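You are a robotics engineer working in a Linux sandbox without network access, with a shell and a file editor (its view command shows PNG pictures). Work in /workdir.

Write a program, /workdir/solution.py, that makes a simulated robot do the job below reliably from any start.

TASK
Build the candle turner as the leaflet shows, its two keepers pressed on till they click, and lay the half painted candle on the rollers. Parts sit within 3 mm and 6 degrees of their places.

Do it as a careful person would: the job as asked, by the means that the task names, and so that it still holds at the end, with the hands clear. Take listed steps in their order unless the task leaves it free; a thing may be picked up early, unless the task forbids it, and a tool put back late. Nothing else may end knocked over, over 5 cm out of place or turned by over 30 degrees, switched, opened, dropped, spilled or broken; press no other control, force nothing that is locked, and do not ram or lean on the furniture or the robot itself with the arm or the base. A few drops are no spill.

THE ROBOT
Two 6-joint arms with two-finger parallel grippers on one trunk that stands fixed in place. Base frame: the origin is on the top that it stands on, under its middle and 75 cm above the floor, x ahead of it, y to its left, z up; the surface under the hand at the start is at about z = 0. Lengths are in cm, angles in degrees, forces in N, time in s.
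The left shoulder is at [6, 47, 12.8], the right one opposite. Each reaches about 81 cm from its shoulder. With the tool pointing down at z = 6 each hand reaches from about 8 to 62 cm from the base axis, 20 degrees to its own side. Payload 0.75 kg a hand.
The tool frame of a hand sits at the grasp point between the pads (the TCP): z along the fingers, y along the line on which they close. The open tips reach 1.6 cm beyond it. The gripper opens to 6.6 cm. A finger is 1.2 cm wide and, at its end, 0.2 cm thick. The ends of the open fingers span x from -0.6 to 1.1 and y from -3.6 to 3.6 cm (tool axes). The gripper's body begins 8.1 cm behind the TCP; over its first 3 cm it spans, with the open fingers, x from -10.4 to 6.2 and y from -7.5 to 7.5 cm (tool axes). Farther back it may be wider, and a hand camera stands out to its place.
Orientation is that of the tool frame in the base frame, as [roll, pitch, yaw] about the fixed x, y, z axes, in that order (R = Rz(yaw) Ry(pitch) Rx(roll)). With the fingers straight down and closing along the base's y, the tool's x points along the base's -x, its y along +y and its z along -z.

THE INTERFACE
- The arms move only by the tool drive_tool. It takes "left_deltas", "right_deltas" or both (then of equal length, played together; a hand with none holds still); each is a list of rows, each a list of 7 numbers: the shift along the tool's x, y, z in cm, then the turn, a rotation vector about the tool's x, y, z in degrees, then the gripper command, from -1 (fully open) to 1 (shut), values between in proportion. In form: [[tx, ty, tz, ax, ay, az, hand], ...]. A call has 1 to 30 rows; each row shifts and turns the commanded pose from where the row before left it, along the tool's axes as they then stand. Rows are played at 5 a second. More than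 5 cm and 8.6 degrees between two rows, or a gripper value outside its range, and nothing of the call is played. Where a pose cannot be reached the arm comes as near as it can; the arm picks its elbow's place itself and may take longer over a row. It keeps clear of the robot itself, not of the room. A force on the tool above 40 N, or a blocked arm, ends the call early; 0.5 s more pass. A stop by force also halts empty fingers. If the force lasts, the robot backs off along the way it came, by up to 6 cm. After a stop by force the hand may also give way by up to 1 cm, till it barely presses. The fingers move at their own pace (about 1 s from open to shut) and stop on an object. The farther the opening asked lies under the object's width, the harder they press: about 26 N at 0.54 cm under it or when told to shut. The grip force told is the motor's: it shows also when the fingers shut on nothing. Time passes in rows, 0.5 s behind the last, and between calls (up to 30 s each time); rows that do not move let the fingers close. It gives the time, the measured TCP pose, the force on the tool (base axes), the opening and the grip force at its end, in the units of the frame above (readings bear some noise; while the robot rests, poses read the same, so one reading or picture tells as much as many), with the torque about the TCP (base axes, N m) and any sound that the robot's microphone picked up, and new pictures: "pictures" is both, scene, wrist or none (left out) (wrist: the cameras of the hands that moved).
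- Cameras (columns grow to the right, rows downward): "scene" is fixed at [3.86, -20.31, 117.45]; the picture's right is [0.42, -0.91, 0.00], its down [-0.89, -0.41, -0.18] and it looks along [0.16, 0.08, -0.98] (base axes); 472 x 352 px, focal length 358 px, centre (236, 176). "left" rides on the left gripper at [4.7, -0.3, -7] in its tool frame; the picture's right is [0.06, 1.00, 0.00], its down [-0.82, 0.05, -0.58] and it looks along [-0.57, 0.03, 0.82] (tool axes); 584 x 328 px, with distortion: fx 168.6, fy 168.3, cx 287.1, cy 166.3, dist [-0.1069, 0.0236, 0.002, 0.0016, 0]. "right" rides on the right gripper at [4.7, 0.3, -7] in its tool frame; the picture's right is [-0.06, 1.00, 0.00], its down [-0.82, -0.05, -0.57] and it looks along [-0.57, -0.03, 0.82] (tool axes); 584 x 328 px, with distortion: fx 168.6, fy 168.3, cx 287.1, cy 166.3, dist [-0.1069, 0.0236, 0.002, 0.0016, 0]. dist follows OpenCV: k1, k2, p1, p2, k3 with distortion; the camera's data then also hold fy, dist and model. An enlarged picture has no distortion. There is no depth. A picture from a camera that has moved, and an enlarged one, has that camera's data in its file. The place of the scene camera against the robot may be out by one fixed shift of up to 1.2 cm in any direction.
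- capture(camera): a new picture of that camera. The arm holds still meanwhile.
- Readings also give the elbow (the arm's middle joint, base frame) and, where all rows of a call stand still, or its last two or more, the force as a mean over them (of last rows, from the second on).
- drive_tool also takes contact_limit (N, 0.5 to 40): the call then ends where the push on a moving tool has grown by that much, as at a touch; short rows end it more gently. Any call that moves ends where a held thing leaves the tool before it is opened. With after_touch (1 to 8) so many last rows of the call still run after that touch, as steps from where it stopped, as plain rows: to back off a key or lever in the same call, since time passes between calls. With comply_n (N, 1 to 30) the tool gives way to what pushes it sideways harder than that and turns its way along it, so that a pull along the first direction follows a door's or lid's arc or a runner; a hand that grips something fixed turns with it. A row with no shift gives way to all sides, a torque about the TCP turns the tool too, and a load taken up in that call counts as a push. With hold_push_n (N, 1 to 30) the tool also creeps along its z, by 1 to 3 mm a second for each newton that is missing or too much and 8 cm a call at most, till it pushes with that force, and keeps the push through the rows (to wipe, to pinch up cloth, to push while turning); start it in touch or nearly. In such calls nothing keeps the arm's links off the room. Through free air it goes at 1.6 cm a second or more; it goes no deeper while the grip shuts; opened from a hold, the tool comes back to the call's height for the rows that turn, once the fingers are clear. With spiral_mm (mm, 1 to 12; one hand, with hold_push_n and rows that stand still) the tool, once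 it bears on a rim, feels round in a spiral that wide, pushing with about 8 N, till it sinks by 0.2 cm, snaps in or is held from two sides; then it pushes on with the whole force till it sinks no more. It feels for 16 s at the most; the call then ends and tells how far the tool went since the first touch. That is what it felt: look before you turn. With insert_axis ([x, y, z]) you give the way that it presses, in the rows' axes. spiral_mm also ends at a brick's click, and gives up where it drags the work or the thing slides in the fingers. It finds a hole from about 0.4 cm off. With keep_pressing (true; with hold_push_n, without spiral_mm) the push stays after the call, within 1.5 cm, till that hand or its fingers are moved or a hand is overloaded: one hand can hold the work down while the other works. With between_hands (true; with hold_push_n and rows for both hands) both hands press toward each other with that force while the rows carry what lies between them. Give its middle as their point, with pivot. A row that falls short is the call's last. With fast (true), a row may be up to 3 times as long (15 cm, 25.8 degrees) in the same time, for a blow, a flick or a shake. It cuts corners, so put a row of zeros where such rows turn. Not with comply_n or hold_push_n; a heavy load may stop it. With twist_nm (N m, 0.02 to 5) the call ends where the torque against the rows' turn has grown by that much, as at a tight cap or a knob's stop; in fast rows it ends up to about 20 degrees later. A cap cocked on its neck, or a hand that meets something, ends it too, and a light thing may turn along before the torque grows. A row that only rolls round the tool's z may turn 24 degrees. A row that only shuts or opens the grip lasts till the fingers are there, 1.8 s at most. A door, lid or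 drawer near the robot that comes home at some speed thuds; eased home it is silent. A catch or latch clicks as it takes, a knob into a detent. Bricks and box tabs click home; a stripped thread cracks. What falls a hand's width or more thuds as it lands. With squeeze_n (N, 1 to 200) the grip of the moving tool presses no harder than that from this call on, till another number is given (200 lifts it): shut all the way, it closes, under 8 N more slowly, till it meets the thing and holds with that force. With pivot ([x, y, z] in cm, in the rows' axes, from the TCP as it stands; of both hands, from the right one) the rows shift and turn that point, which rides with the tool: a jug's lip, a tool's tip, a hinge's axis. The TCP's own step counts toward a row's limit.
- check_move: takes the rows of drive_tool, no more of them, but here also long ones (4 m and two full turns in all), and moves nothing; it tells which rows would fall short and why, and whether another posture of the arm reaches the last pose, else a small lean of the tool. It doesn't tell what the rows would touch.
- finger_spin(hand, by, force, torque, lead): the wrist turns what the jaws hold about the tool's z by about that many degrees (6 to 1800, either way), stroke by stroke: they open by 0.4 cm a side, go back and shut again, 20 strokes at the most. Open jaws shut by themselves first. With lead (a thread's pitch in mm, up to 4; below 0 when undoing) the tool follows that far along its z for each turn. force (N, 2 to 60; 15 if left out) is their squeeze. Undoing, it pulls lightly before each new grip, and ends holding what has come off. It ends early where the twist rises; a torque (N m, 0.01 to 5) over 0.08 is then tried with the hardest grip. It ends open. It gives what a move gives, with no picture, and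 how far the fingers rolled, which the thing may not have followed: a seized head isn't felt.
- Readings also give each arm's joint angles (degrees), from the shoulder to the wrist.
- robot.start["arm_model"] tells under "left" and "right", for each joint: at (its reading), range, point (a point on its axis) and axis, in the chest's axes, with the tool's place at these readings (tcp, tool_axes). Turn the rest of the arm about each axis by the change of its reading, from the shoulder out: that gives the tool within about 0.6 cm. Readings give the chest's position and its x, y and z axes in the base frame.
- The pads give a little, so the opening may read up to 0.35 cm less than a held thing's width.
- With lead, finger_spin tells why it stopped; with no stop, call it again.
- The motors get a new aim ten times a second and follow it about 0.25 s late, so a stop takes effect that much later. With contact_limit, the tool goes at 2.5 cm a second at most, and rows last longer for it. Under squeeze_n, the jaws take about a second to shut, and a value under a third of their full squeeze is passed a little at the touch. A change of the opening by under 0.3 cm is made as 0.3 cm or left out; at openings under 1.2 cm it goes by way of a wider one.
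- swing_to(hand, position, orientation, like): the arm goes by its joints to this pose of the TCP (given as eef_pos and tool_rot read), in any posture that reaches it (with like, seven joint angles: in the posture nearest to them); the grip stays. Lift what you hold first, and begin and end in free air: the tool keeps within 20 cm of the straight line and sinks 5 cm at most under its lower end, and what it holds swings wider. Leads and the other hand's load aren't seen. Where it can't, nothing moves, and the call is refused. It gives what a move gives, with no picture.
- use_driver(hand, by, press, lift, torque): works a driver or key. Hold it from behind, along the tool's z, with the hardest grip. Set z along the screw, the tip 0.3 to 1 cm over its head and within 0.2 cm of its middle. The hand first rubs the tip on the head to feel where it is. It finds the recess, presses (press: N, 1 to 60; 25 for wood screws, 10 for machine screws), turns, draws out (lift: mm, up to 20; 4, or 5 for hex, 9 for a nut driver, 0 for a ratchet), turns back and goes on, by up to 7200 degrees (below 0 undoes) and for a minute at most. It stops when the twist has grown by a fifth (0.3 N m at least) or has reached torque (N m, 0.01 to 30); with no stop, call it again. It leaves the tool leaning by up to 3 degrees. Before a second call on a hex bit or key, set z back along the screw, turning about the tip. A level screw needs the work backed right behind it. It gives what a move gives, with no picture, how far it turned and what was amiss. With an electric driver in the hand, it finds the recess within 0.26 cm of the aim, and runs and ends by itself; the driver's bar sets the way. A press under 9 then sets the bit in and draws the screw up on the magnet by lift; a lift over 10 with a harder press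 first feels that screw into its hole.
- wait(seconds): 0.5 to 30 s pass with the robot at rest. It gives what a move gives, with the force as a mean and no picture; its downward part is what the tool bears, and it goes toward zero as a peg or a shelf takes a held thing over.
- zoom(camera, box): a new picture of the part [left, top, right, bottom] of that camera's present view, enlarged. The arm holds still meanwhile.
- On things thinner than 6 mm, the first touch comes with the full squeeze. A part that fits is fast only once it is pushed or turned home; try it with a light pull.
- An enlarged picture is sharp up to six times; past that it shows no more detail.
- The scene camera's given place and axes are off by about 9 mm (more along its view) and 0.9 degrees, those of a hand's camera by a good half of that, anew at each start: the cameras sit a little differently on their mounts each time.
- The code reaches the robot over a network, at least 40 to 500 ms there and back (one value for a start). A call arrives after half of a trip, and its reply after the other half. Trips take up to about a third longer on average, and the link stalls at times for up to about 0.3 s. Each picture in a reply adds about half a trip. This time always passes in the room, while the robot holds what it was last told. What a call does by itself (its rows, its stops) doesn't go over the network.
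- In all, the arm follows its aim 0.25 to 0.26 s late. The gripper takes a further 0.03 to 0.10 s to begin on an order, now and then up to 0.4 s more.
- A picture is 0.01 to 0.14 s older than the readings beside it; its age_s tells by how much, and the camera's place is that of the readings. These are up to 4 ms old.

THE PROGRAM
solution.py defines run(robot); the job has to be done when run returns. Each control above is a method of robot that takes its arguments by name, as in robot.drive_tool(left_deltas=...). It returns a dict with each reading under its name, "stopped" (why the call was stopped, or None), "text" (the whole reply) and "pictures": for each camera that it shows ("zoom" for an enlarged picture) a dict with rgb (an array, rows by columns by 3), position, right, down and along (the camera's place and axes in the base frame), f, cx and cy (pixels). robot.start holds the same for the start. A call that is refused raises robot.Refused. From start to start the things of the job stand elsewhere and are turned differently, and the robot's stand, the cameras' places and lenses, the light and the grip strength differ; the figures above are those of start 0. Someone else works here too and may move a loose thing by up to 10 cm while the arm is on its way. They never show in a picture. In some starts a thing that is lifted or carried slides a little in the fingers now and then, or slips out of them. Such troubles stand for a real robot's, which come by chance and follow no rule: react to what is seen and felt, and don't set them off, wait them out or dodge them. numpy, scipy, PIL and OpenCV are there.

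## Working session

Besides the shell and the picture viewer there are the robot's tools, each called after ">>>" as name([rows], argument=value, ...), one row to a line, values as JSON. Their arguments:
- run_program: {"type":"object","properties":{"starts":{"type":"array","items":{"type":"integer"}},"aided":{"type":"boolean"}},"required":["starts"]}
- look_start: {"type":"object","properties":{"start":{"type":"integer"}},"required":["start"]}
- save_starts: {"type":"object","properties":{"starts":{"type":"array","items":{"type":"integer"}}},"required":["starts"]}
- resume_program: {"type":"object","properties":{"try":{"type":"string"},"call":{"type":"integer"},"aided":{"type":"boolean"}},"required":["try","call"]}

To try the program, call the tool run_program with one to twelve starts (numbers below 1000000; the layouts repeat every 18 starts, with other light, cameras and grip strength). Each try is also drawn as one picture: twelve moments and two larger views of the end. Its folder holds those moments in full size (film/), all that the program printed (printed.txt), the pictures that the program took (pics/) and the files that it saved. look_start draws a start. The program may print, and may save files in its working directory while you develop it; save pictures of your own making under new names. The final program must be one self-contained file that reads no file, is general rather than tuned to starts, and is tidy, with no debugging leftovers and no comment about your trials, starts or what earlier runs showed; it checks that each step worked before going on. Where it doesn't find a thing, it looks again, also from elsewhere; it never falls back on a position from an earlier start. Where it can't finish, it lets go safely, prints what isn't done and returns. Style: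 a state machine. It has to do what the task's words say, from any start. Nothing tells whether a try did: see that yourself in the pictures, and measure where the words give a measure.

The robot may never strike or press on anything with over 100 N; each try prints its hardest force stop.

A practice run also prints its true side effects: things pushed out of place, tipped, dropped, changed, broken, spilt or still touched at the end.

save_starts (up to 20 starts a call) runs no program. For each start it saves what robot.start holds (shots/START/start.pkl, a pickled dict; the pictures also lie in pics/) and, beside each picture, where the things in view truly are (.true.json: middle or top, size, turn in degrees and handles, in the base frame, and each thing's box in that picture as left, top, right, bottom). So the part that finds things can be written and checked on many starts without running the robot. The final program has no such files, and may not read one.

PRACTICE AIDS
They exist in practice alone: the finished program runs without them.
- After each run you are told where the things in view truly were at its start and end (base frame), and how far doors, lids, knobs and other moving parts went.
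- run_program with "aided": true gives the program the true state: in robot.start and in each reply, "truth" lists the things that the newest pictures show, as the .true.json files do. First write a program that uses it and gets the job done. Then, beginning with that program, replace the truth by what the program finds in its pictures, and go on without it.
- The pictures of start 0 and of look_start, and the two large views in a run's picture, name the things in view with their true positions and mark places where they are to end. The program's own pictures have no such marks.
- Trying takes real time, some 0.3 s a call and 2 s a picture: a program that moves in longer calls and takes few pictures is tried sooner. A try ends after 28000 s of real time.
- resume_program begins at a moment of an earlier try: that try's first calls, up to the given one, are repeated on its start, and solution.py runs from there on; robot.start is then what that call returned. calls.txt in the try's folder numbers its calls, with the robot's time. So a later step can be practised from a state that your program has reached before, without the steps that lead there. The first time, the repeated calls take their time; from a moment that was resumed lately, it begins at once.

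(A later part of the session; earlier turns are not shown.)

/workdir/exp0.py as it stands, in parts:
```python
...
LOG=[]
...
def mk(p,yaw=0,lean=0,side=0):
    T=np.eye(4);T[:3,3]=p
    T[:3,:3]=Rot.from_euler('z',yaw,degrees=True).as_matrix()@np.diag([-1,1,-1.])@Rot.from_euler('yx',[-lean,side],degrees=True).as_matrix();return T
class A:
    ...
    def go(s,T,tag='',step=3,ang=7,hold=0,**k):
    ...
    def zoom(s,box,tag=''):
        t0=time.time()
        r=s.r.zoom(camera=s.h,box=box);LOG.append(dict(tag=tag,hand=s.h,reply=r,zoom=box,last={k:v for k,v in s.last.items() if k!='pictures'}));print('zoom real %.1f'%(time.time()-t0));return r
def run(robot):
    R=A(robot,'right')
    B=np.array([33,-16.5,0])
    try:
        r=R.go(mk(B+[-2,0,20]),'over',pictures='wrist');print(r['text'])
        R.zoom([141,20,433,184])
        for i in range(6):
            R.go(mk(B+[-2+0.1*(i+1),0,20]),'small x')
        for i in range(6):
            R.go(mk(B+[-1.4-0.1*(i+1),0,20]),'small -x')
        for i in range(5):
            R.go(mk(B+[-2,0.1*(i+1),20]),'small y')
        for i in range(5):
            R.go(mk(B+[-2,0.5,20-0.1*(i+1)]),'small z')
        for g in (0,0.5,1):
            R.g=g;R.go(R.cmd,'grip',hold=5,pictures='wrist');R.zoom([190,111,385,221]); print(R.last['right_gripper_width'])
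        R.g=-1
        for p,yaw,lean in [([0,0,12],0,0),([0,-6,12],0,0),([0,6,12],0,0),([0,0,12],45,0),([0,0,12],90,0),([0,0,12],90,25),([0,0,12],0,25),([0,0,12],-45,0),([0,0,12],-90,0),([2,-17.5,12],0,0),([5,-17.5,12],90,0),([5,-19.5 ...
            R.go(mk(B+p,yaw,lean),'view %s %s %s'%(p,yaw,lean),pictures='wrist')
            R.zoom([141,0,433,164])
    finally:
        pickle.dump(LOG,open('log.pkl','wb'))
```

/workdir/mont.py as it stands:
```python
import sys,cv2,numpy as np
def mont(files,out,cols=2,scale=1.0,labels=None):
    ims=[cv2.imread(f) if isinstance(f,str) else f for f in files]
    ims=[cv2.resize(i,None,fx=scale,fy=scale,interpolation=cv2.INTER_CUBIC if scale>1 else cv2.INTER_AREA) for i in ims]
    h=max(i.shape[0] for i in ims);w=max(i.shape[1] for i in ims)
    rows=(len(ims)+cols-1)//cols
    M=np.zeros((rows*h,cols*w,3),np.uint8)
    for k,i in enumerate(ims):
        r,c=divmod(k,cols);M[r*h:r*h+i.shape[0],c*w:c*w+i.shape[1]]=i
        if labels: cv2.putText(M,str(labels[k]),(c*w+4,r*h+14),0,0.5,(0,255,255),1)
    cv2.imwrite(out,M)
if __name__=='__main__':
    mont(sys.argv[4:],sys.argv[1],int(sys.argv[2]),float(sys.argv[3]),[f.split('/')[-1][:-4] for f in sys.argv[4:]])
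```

View /workdir/tmp/a.png

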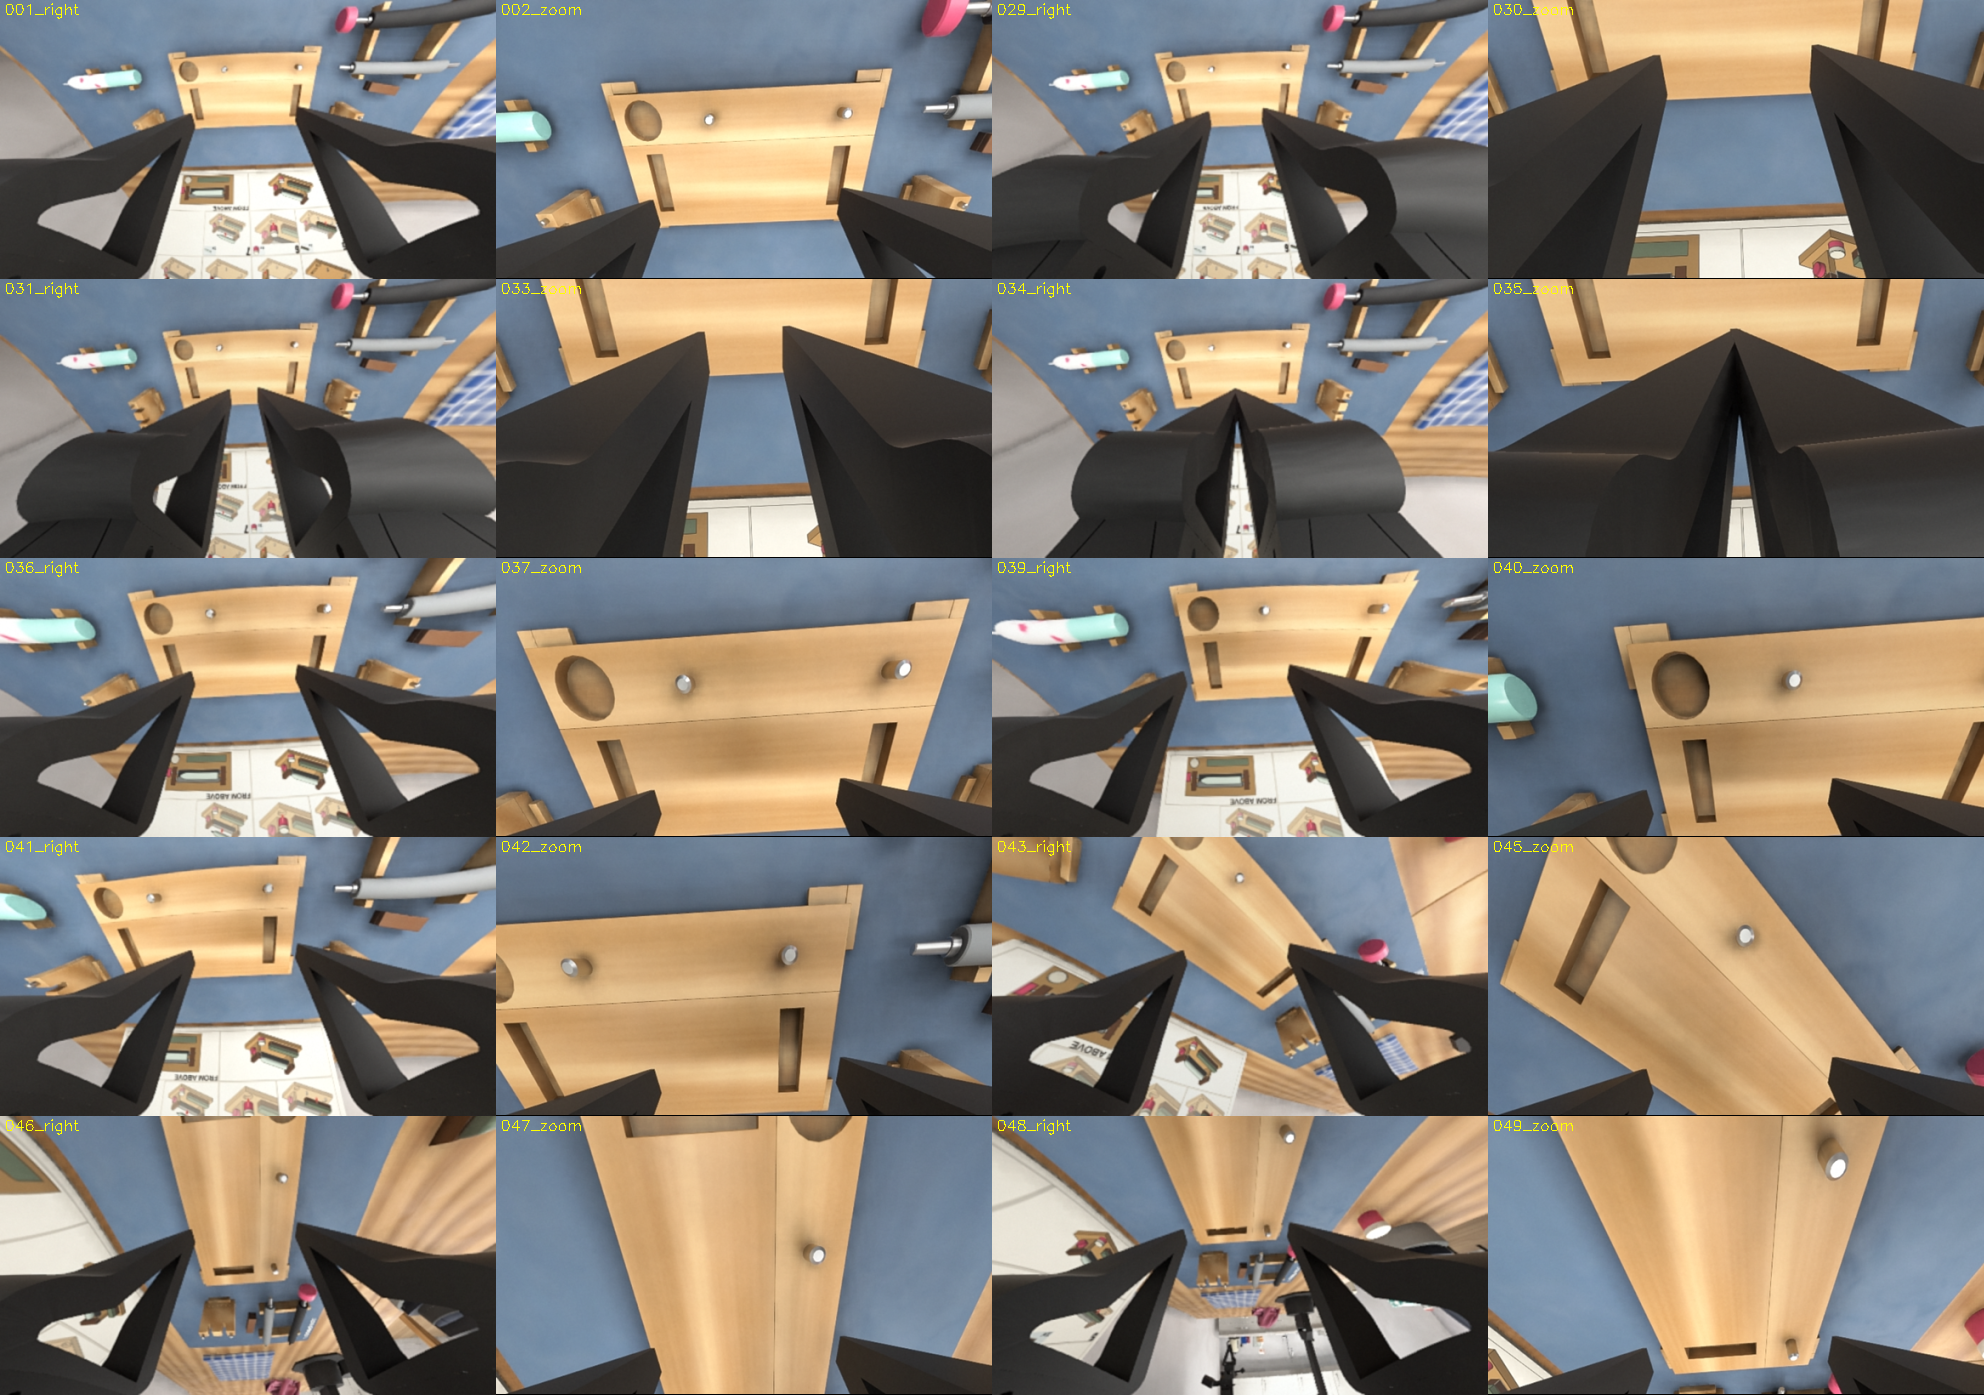

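View /workdir/tmp/b.png

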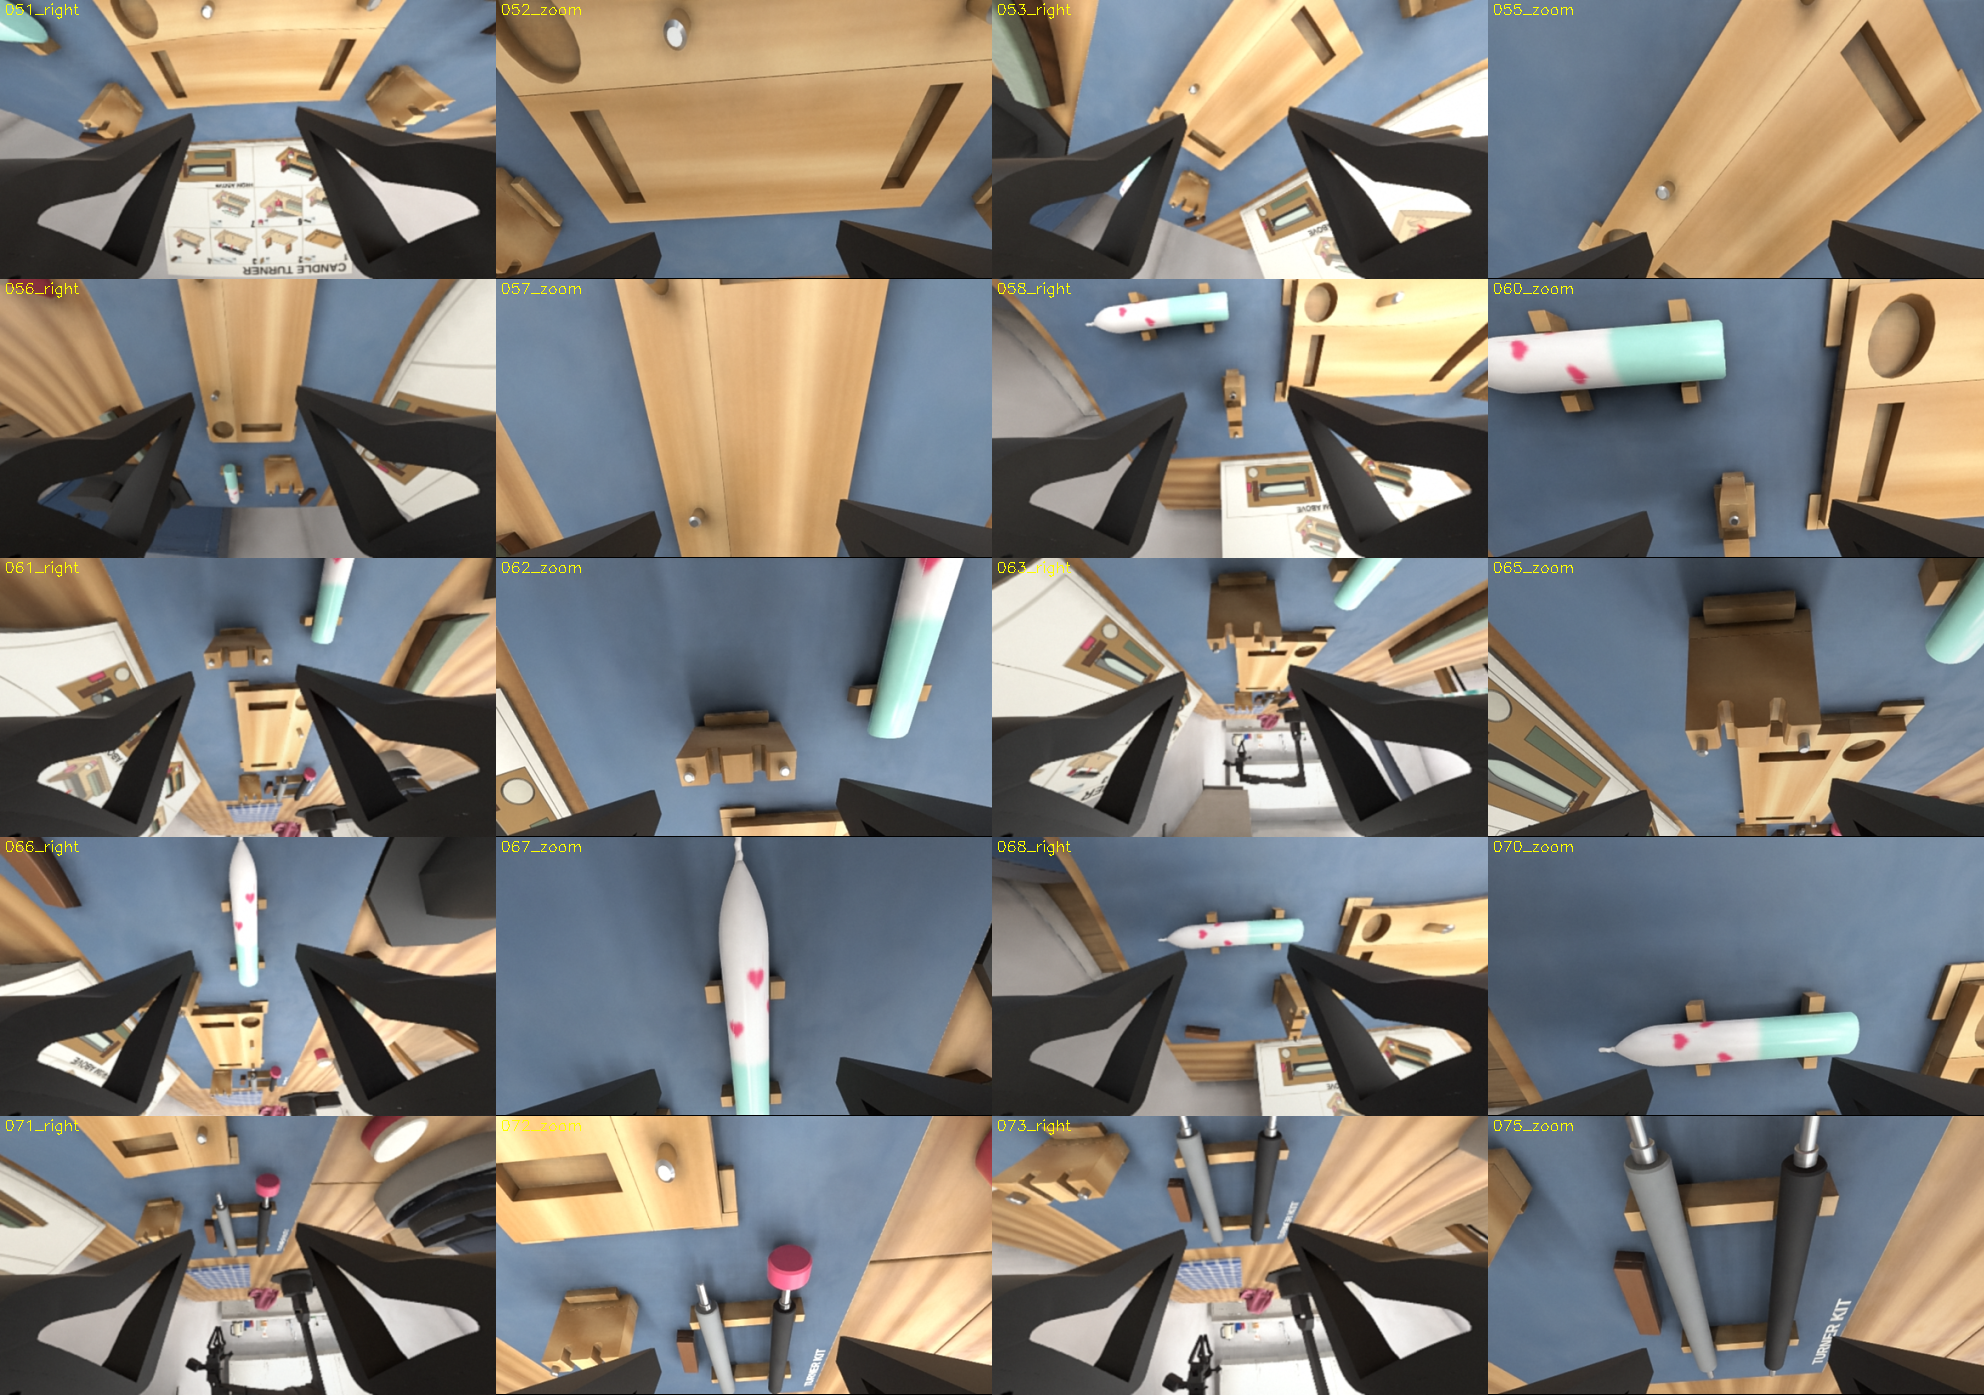

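```bash
cd /workdir; python3 - <<'E'
s=open('exp0.py').read()
s=s[:s.index('def run(')]
s+='''
def zoom_at(robot,cam,p,X,k,tag):
    d=np.array(X,float)-p['position'];z=d@p['along'];x=d@p['right']/z;y=d@p['down']/z
    H,W=p['rgb'].shape[:2]
    u=p['cx']+p['f']*x;v=p['cy']+p['f']*y
    w=W/k/2;h=H/k/2
    u=min(max(u,w),W-w);v=min(max(v,h),H-h)
    r=robot.zoom(camera=cam,box=[round(u-w),round(v-h),round(u+w),round(v+h)]);LOG.append(dict(tag=tag,hand=cam,reply=r))
def run(robot):
    R=A(robot,'right')
    B=np.array([33,-16.5,0])
    try:
        p=robot.start['pictures']['scene']
        for tag,X in [('base',[0,0,2]),('postR',[5,-17.5,4]),('postL',[5,17.5,4]),('roll',[-7,23,3]),('candle',[-4,-24.6,3]),('rest',[-21,-12,2]),('pot',[-21.6,9.6,2])]:
            zoom_at(robot,'scene',p,B+X,4.4 if tag in('base','roll') else 6,tag)
        def view(tag,X,yaw,lean,dist,ks=(1.5,3)):
            T=mk([0,0,0],yaw,lean)
            cam=np.array([4.7,0.3,-7]);dirn=np.array([-0.57,-0.03,0.82])+0.45*np.array([0.82,0.05,0.57]);dirn/=np.linalg.norm(dirn)
            T[:3,3]=B+X-T[:3,:3]@(cam+dirn*dist)
            if np.linalg.norm(T[:2,3]-R.cmd[:2,3])>3 or np.abs(T[:3,:3]-R.cmd[:3,:3]).max()>.3:
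                U=R.cmd.copy();U[2,3]=max(U[2,3],15);R.go(U,'up')
                U=T.copy();U[2,3]=max(U[2,3],15);R.go(U,'over')
            r=R.go(T,tag,pictures='wrist')
            for k in ks: zoom_at(robot,'right',r['pictures']['right'],B+X,k,tag)
        view('post90',[5,-17.5,5.5],90,55,15,(2.5,))
        view('post90',[5,-17.5,7],90,-10,12,(3,))
        view('post0',[5,-17.5,5.5],0,45,15,(2.5,))
        view('candle',[-4,-24.6,3],0,-10,15,(2,))
        view('baseR',[0,-7,2.7],0,-10,16,(1.6,))
        view('baseR',[0,-7,2.7],90,35,16,(1.6,))
        view('baseL',[0,7,2.7],0,-10,16,(1.6,))
        view('baseF',[-3,0,2.7],0,40,19,(1.3,))
        view('rest',[-21,-12,2],11,0,15,(2,))
        view('rest',[-21,-12,2],101,35,16,(2,))
        view('pot',[-21.6,9.6,2],90,50,16,(4,))
        view('knob',[-7,16,3],0,-10,14,(2,))
        view('roll',[-7,24,3],0,-5,17,(1.3,))
        view('roll',[-7,18,3],90,45,16,(2,))
        view('keeper',[13,-30.5,2],0,40,14,(3,))
    finally:
        pickle.dump(LOG,open('log.pkl','wb'))
'''
open('exp1.py','w').write(s)
E
cp exp1.py solution.py
```

```text
(no output)
```

>>> run_program(starts=[0])

```text
start 0: the program ran to its end; ended at 90 s after 67 calls; force stops 0; side effects: none; picture: runs/005_start0/film.png
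truly, at the start (base frame, cm): end post middle [38.0, 1.0, 4.4], turned -90.0 degrees; end post middle [38.0, -34.0, 4.4], turned -90.0 degrees; plain roller middle [29.0, 7.5, 3.0], turned -180.0 degrees; drive roller middle [23.0, 7.1, 3.0], turned 2.0 degrees; hand rest middle [12.1, -28.9, 1.5], turned -79.0 degrees; half painted candle middle [29.0, -41.1, 2.8], turned 0.0 degrees; lacquer pot middle [11.4, -6.9, 1.8], turned -60.0 degrees; axle keeper middle [32.5, 8.0, 1.7], turned -8.0 degrees; axle keeper middle [46.0, -47.0, 1.7], turned -15.0 degrees; tea towel middle [37.2, 45.0, 0.3], its own corners [[48.6, 61.7, 0.1], [48.1, 61.5, 0.3], [48.2, 60.9, 0.4], [48.2, 60.4, 0.6]], 26% lying open; turner base middle [33.0, -16.5, 2.6], turned -90.0 degrees
truly, at the end (base frame, cm): end post middle [38.0, 1.0, 4.4], turned -90.0 degrees; end post middle [38.0, -34.0, 4.4], turned -90.0 degrees; plain roller middle [29.0, 7.5, 3.0], turned -180.0 degrees; drive roller middle [23.0, 7.1, 3.0], turned 2.0 degrees; hand rest middle [12.1, -28.9, 1.5], turned -79.0 degrees; half painted candle middle [29.0, -41.1, 2.8], turned 0.0 degrees; lacquer pot middle [11.4, -6.9, 1.8], turned -60.0 degrees; axle keeper middle [32.5, 8.0, 1.7], turned -8.0 degrees; axle keeper middle [46.0, -47.0, 1.7], turned -15.0 degrees; tea towel middle [37.2, 45.0, 0.3], its own corners [[48.6, 61.7, 0.1], [48.1, 61.5, 0.3], [48.2, 60.9, 0.4], [48.2, 60.4, 0.6]], 26% lying open; turner base middle [33.0, -16.5, 2.6], turned -90.0 degrees; turner kit board middle [33.5, -16.5, 1.5], turned -90.0 degrees; turner leaflet middle [62.0, -16.5, 13.3], turned -90.0 degrees
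] None real 1.1
over t 35.8 err [ 0.18 -0.02 -0.13] [-0.7 -0.3  0.1] F [7.3, 2.6, -0.2] None real 2.6
baseR t 37.0 err [-0.05  0.02  0.56] [-0.2 -0.4  0. ] F [1.5, -0.7, 3.2] None real 2.4
up t 38.6 err [-0.29 -0.05 -0.63] [-0.5  0.9 -0.1] F [0.5, 0.3, -5.2] None real 1.1
over t 42.4 err [ 0.13 -0.34 -0.41] [-0.8 -0.1 -0.1] F [-8.7, -9.6, -2.5] None real 3.3
baseL t 43.5 err [0.17 0.05 0.1 ] [-0.5 -0.3 -0.3] F [0.5, 0.7, 3.0] None real 2.2
up t 45.2 err [ 0.02 -0.12 -1.29] [-1.5  0.6  0.1] F [-1.9, -2.3, -4.0] None real 1.1
over t 47.7 err [ 0.2   0.26 -0.51] [-0.8  0.2 -0.1] F [3.0, 8.6, -1.4] None real 1.9
baseF t 48.7 err [0.21 0.01 0.25] [-0.2 -0.2 -0.1] F [0.3, 0.8, 3.2] None real 2.2
up t 50.1 err [ 0.21 -0.27 -0.86] [-1.6 -0.1  0.2] F [0.4, 0.6, -5.0] None real 0.8
over t 52.2 err [ 0.31  0.2  -0.12] [-0.5 -1.   0.1] F [1.1, 6.6, 1.8] None real 1.4
rest t 53.5 err [ 0.01 -0.14  0.07] [-0.3 -0.8  0.2] F [0.3, 0.1, 4.6] None real 1.5
up t 55.1 err [ 0.01 -0.16 -0.62] [-1.2 -0.3  0.1] F [0.2, 0.2, -5.3] None real 1.0
over t 58.7 err [ 0.13 -0.03  0.05] [-0.  -1.  -0.1] F [-0.6, 1.5, 2.8] None real 2.6
rest t 59.8 err [ 0.13 -0.06  0.22] [-0.4 -0.8  0.2] F [0.4, -1.2, 2.8] None real 2.4
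up t 61.5 err [-0.07 -0.14 -0.32] [-0.4 -0.1  0.2] F [0.0, 1.0, -4.3] None real 1.4
over t 63.7 err [-0.2  -0.68 -0.81] [-1.1 -0.4  0.2] F [-0.7, -5.2, -0.5] None real 2.4
pot t 65.0 err [ 0.03 -0.13  0.14] [-0.2 -1.   0.4] F [-1.1, 0.8, 2.4] None real 2.0
up t 67.0 err [-0.1  -0.28 -0.85] [-1.4 -0.1 -0.1] F [-1.2, 0.7, -5.1] None real 1.0
over t 70.8 err [-0.12 -0.23 -0.35] [-0.7 -0.6  0.4] F [-7.3, -13.0, -3.5] None real 3.1
knob t 71.9 err [ 0.05 -0.13  0.17] [-0.3 -0.7  0.4] F [0.3, 1.5, 2.8] None real 2.2
up t 73.6 err [ 0.15  0.   -0.43] [-1.  -0.4  0.1] F [-8.1, -13.6, -3.5] None real 1.1
over t 74.7 err [ 0.33 -3.97 -0.56] [-0.8  2.6  0.3] F [-3.9, -5.8, -0.7] None real 1.1
roll t 75.7 err [ 0.36 -4.14 -1.76] [-2.1  3.1  0. ] F [10.7, 20.0, 1.6] None real 1.6
up t 77.3 err [ 0.68 -4.17 -0.47] [-0.9  2.3  0.2] F [-3.1, -6.1, -0.7] None real 1.1
over t 81.1 err [ 0.4  -3.89 -0.79] [-0.9  2.4  0.4] F [5.9, 7.9, -2.6] None real 3.1
roll t 82.3 err [ 0.17 -4.17  0.3 ] [-0.3  1.9  0.7] F [1.0, 0.7, 3.0] None real 2.2
up t 84.0 err [ 0.24 -4.12 -1.05] [-1.5  3.1  0.2] F [-0.1, 0.7, -5.3] None real 1.2
over t 88.0 err [ 0.26 -3.82 -1.04] [0.4 2.9 0.3] F [-6.6, 0.8, -0.9] None real 2.7
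keeper t 89.3 err [ 0.29 -3.96 -0.44] [-0.   2.1  0.4] F [0.7, 0.1, 4.0] None real 2.0
```

```bash
cd /workdir; d=$(ls -d runs/* | tail -1); f=($(ls $d/pics/*zoom.png)); echo ${#f[@]}; python3 mont.py tmp/a.png 3 1.1 ${f[@]:7:15}
```

```text
22
```

View /workdir/tmp/a.png

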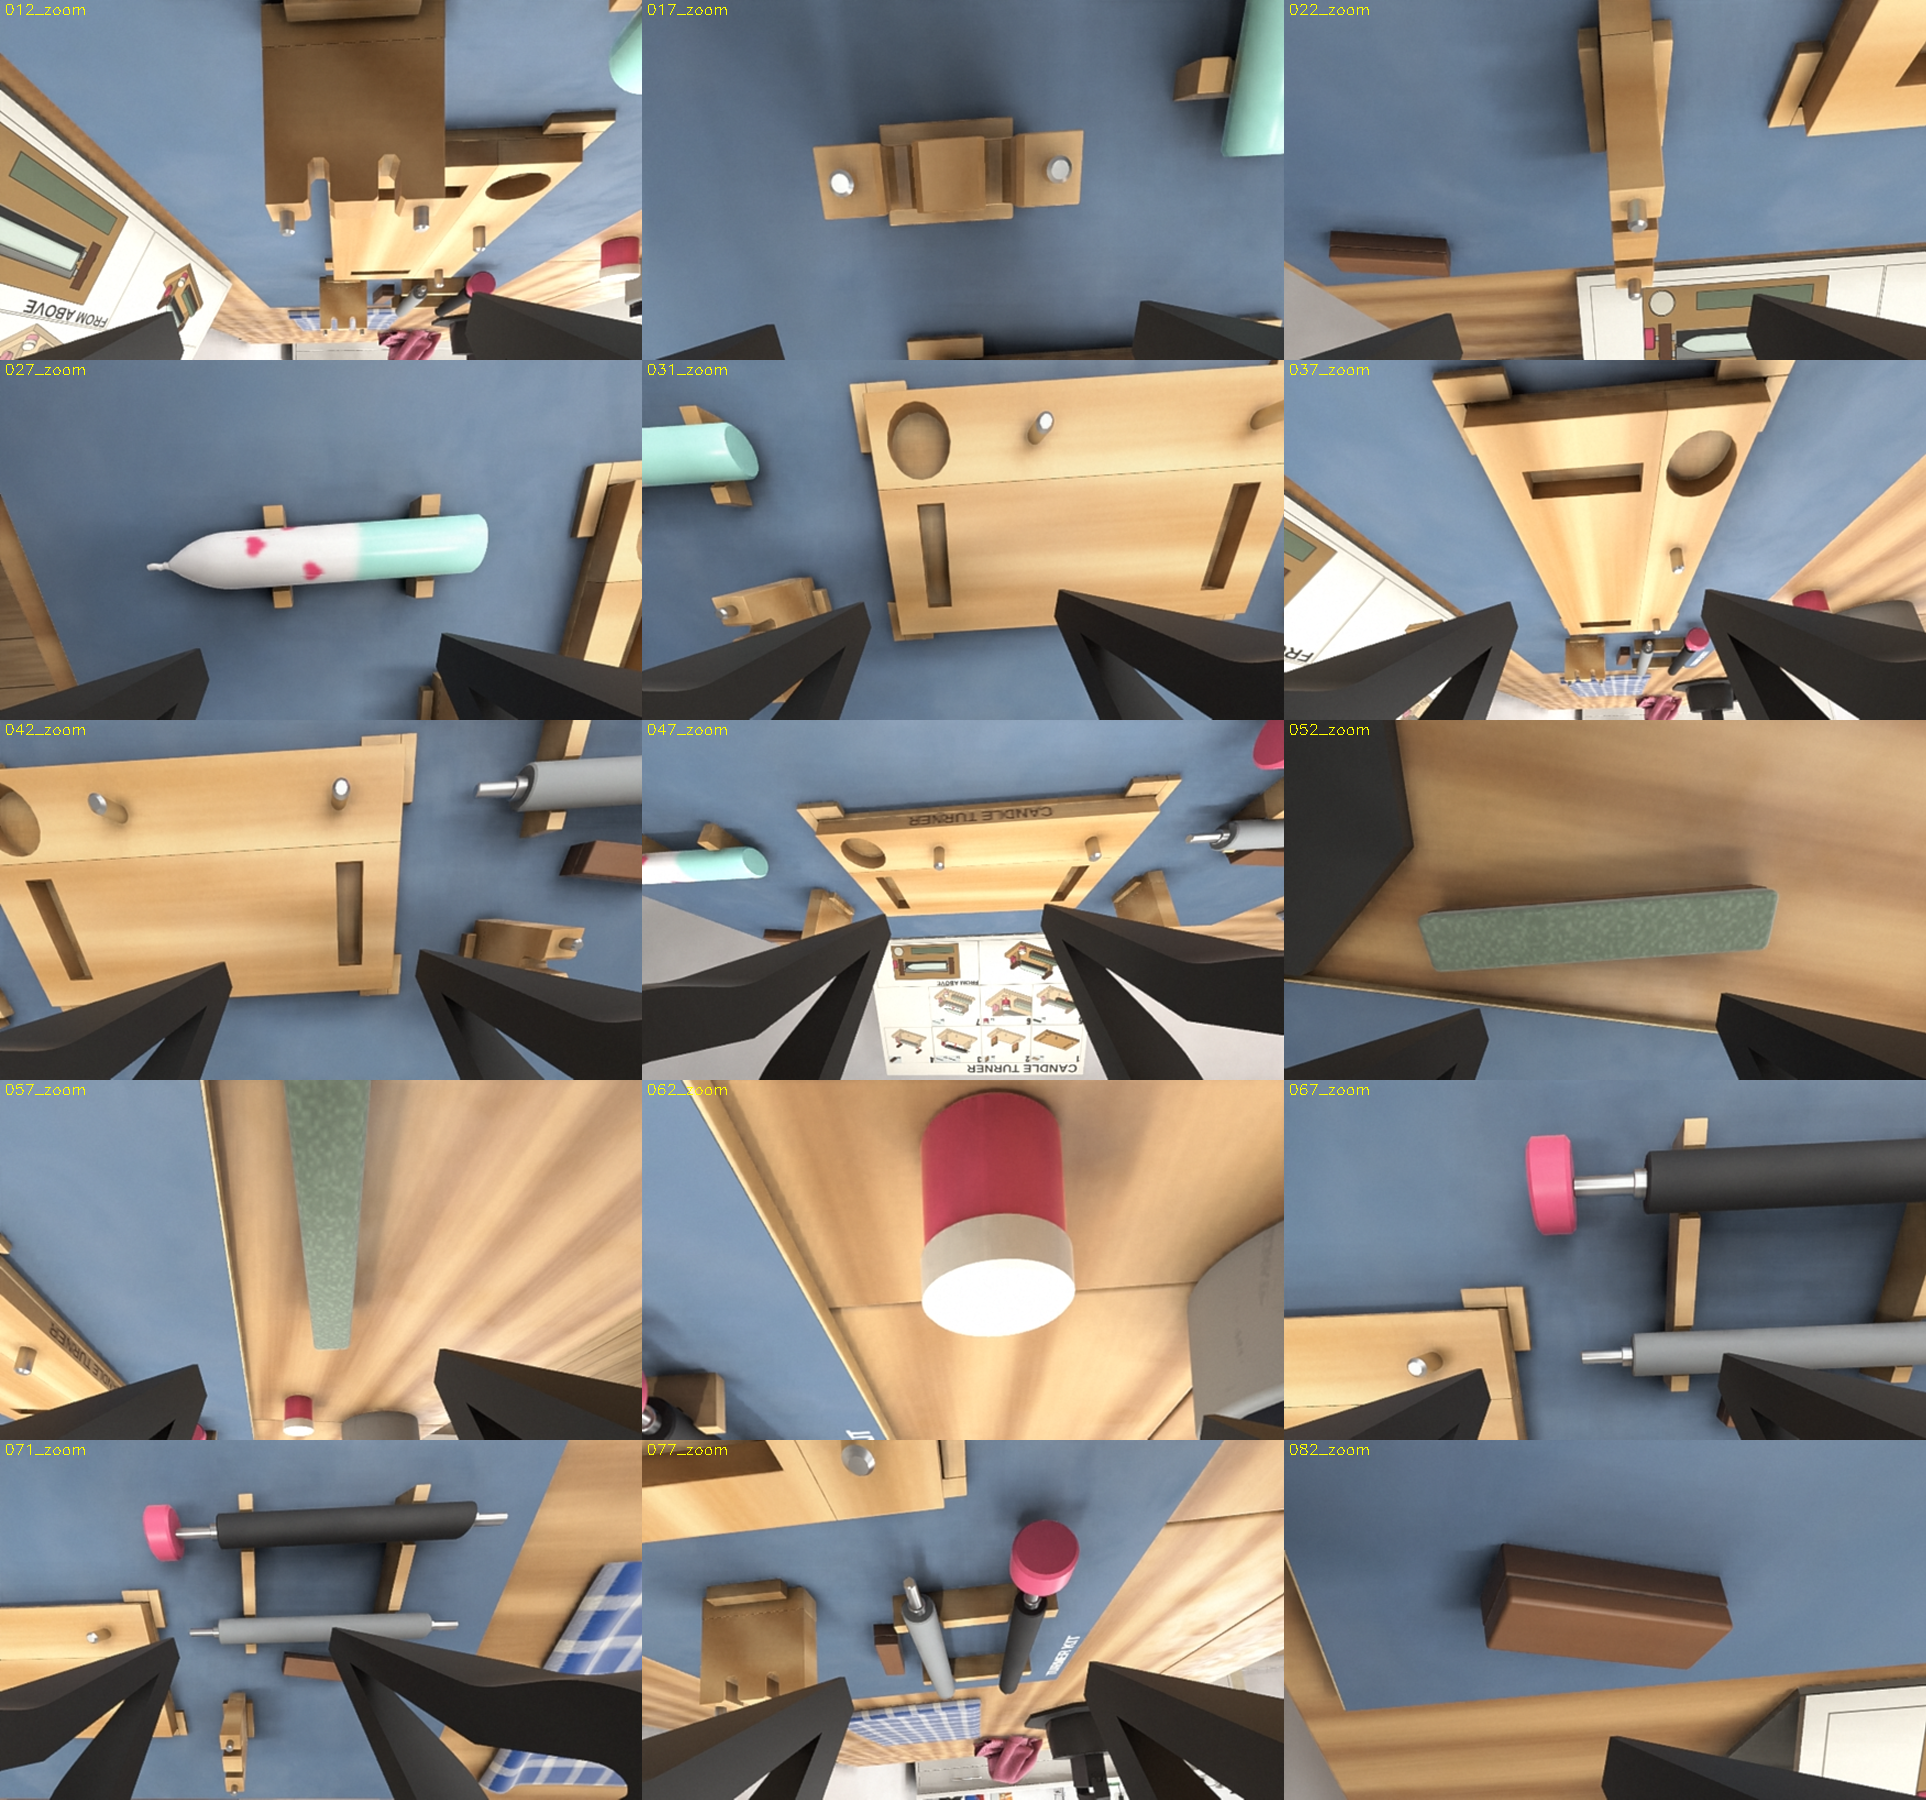

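```bash
cd /workdir
python3 - <<'E'
import cv2,numpy as np
H=cv2.getPerspectiveTransform(np.float32([(1157,641),(1592,835),(1489,1070),(1046,872)]),np.float32([(6,11.2),(6,-11.2),(-6,-11.2),(-6,11.2)]))
P=np.float32([(1177,690),(1205,702),(1157,807),(1128,794),(1512,838),(1539,850),(1491,958),(1463,946),(1460,1007),(1494,1007),(1127,853),(1346,951),(1080,793),(1145,629),(1196,652),(1123,675),(1023,881),(1610,833)])
print(cv2.perspectiveTransform(P[None],H)[0].round(2))
E
d=runs/005_start0/pics; python3 mont.py tmp/a.png 2 1.7 $d/012_zoom.png $d/017_zoom.png $d/067_zoom.png $d/077_zoom.png
```

```text
[[  4.26   9.36]
 [  4.28   7.93]
 [ -1.15   7.85]
 [ -1.15   9.33]
 [  4.32  -7.82]
 [  4.32  -9.21]
 [ -1.23  -9.2 ]
 [ -1.25  -7.78]
 [ -3.9   -8.8 ]
 [ -3.25 -10.24]
 [ -3.67   8.19]
 [ -3.68  -2.93]
 [ -2.02  11.37]
 [  6.29  11.95]
 [  6.28   9.32]
 [  3.86  11.95]
 [ -6.81  11.98]
 [  6.44 -11.94]]
```

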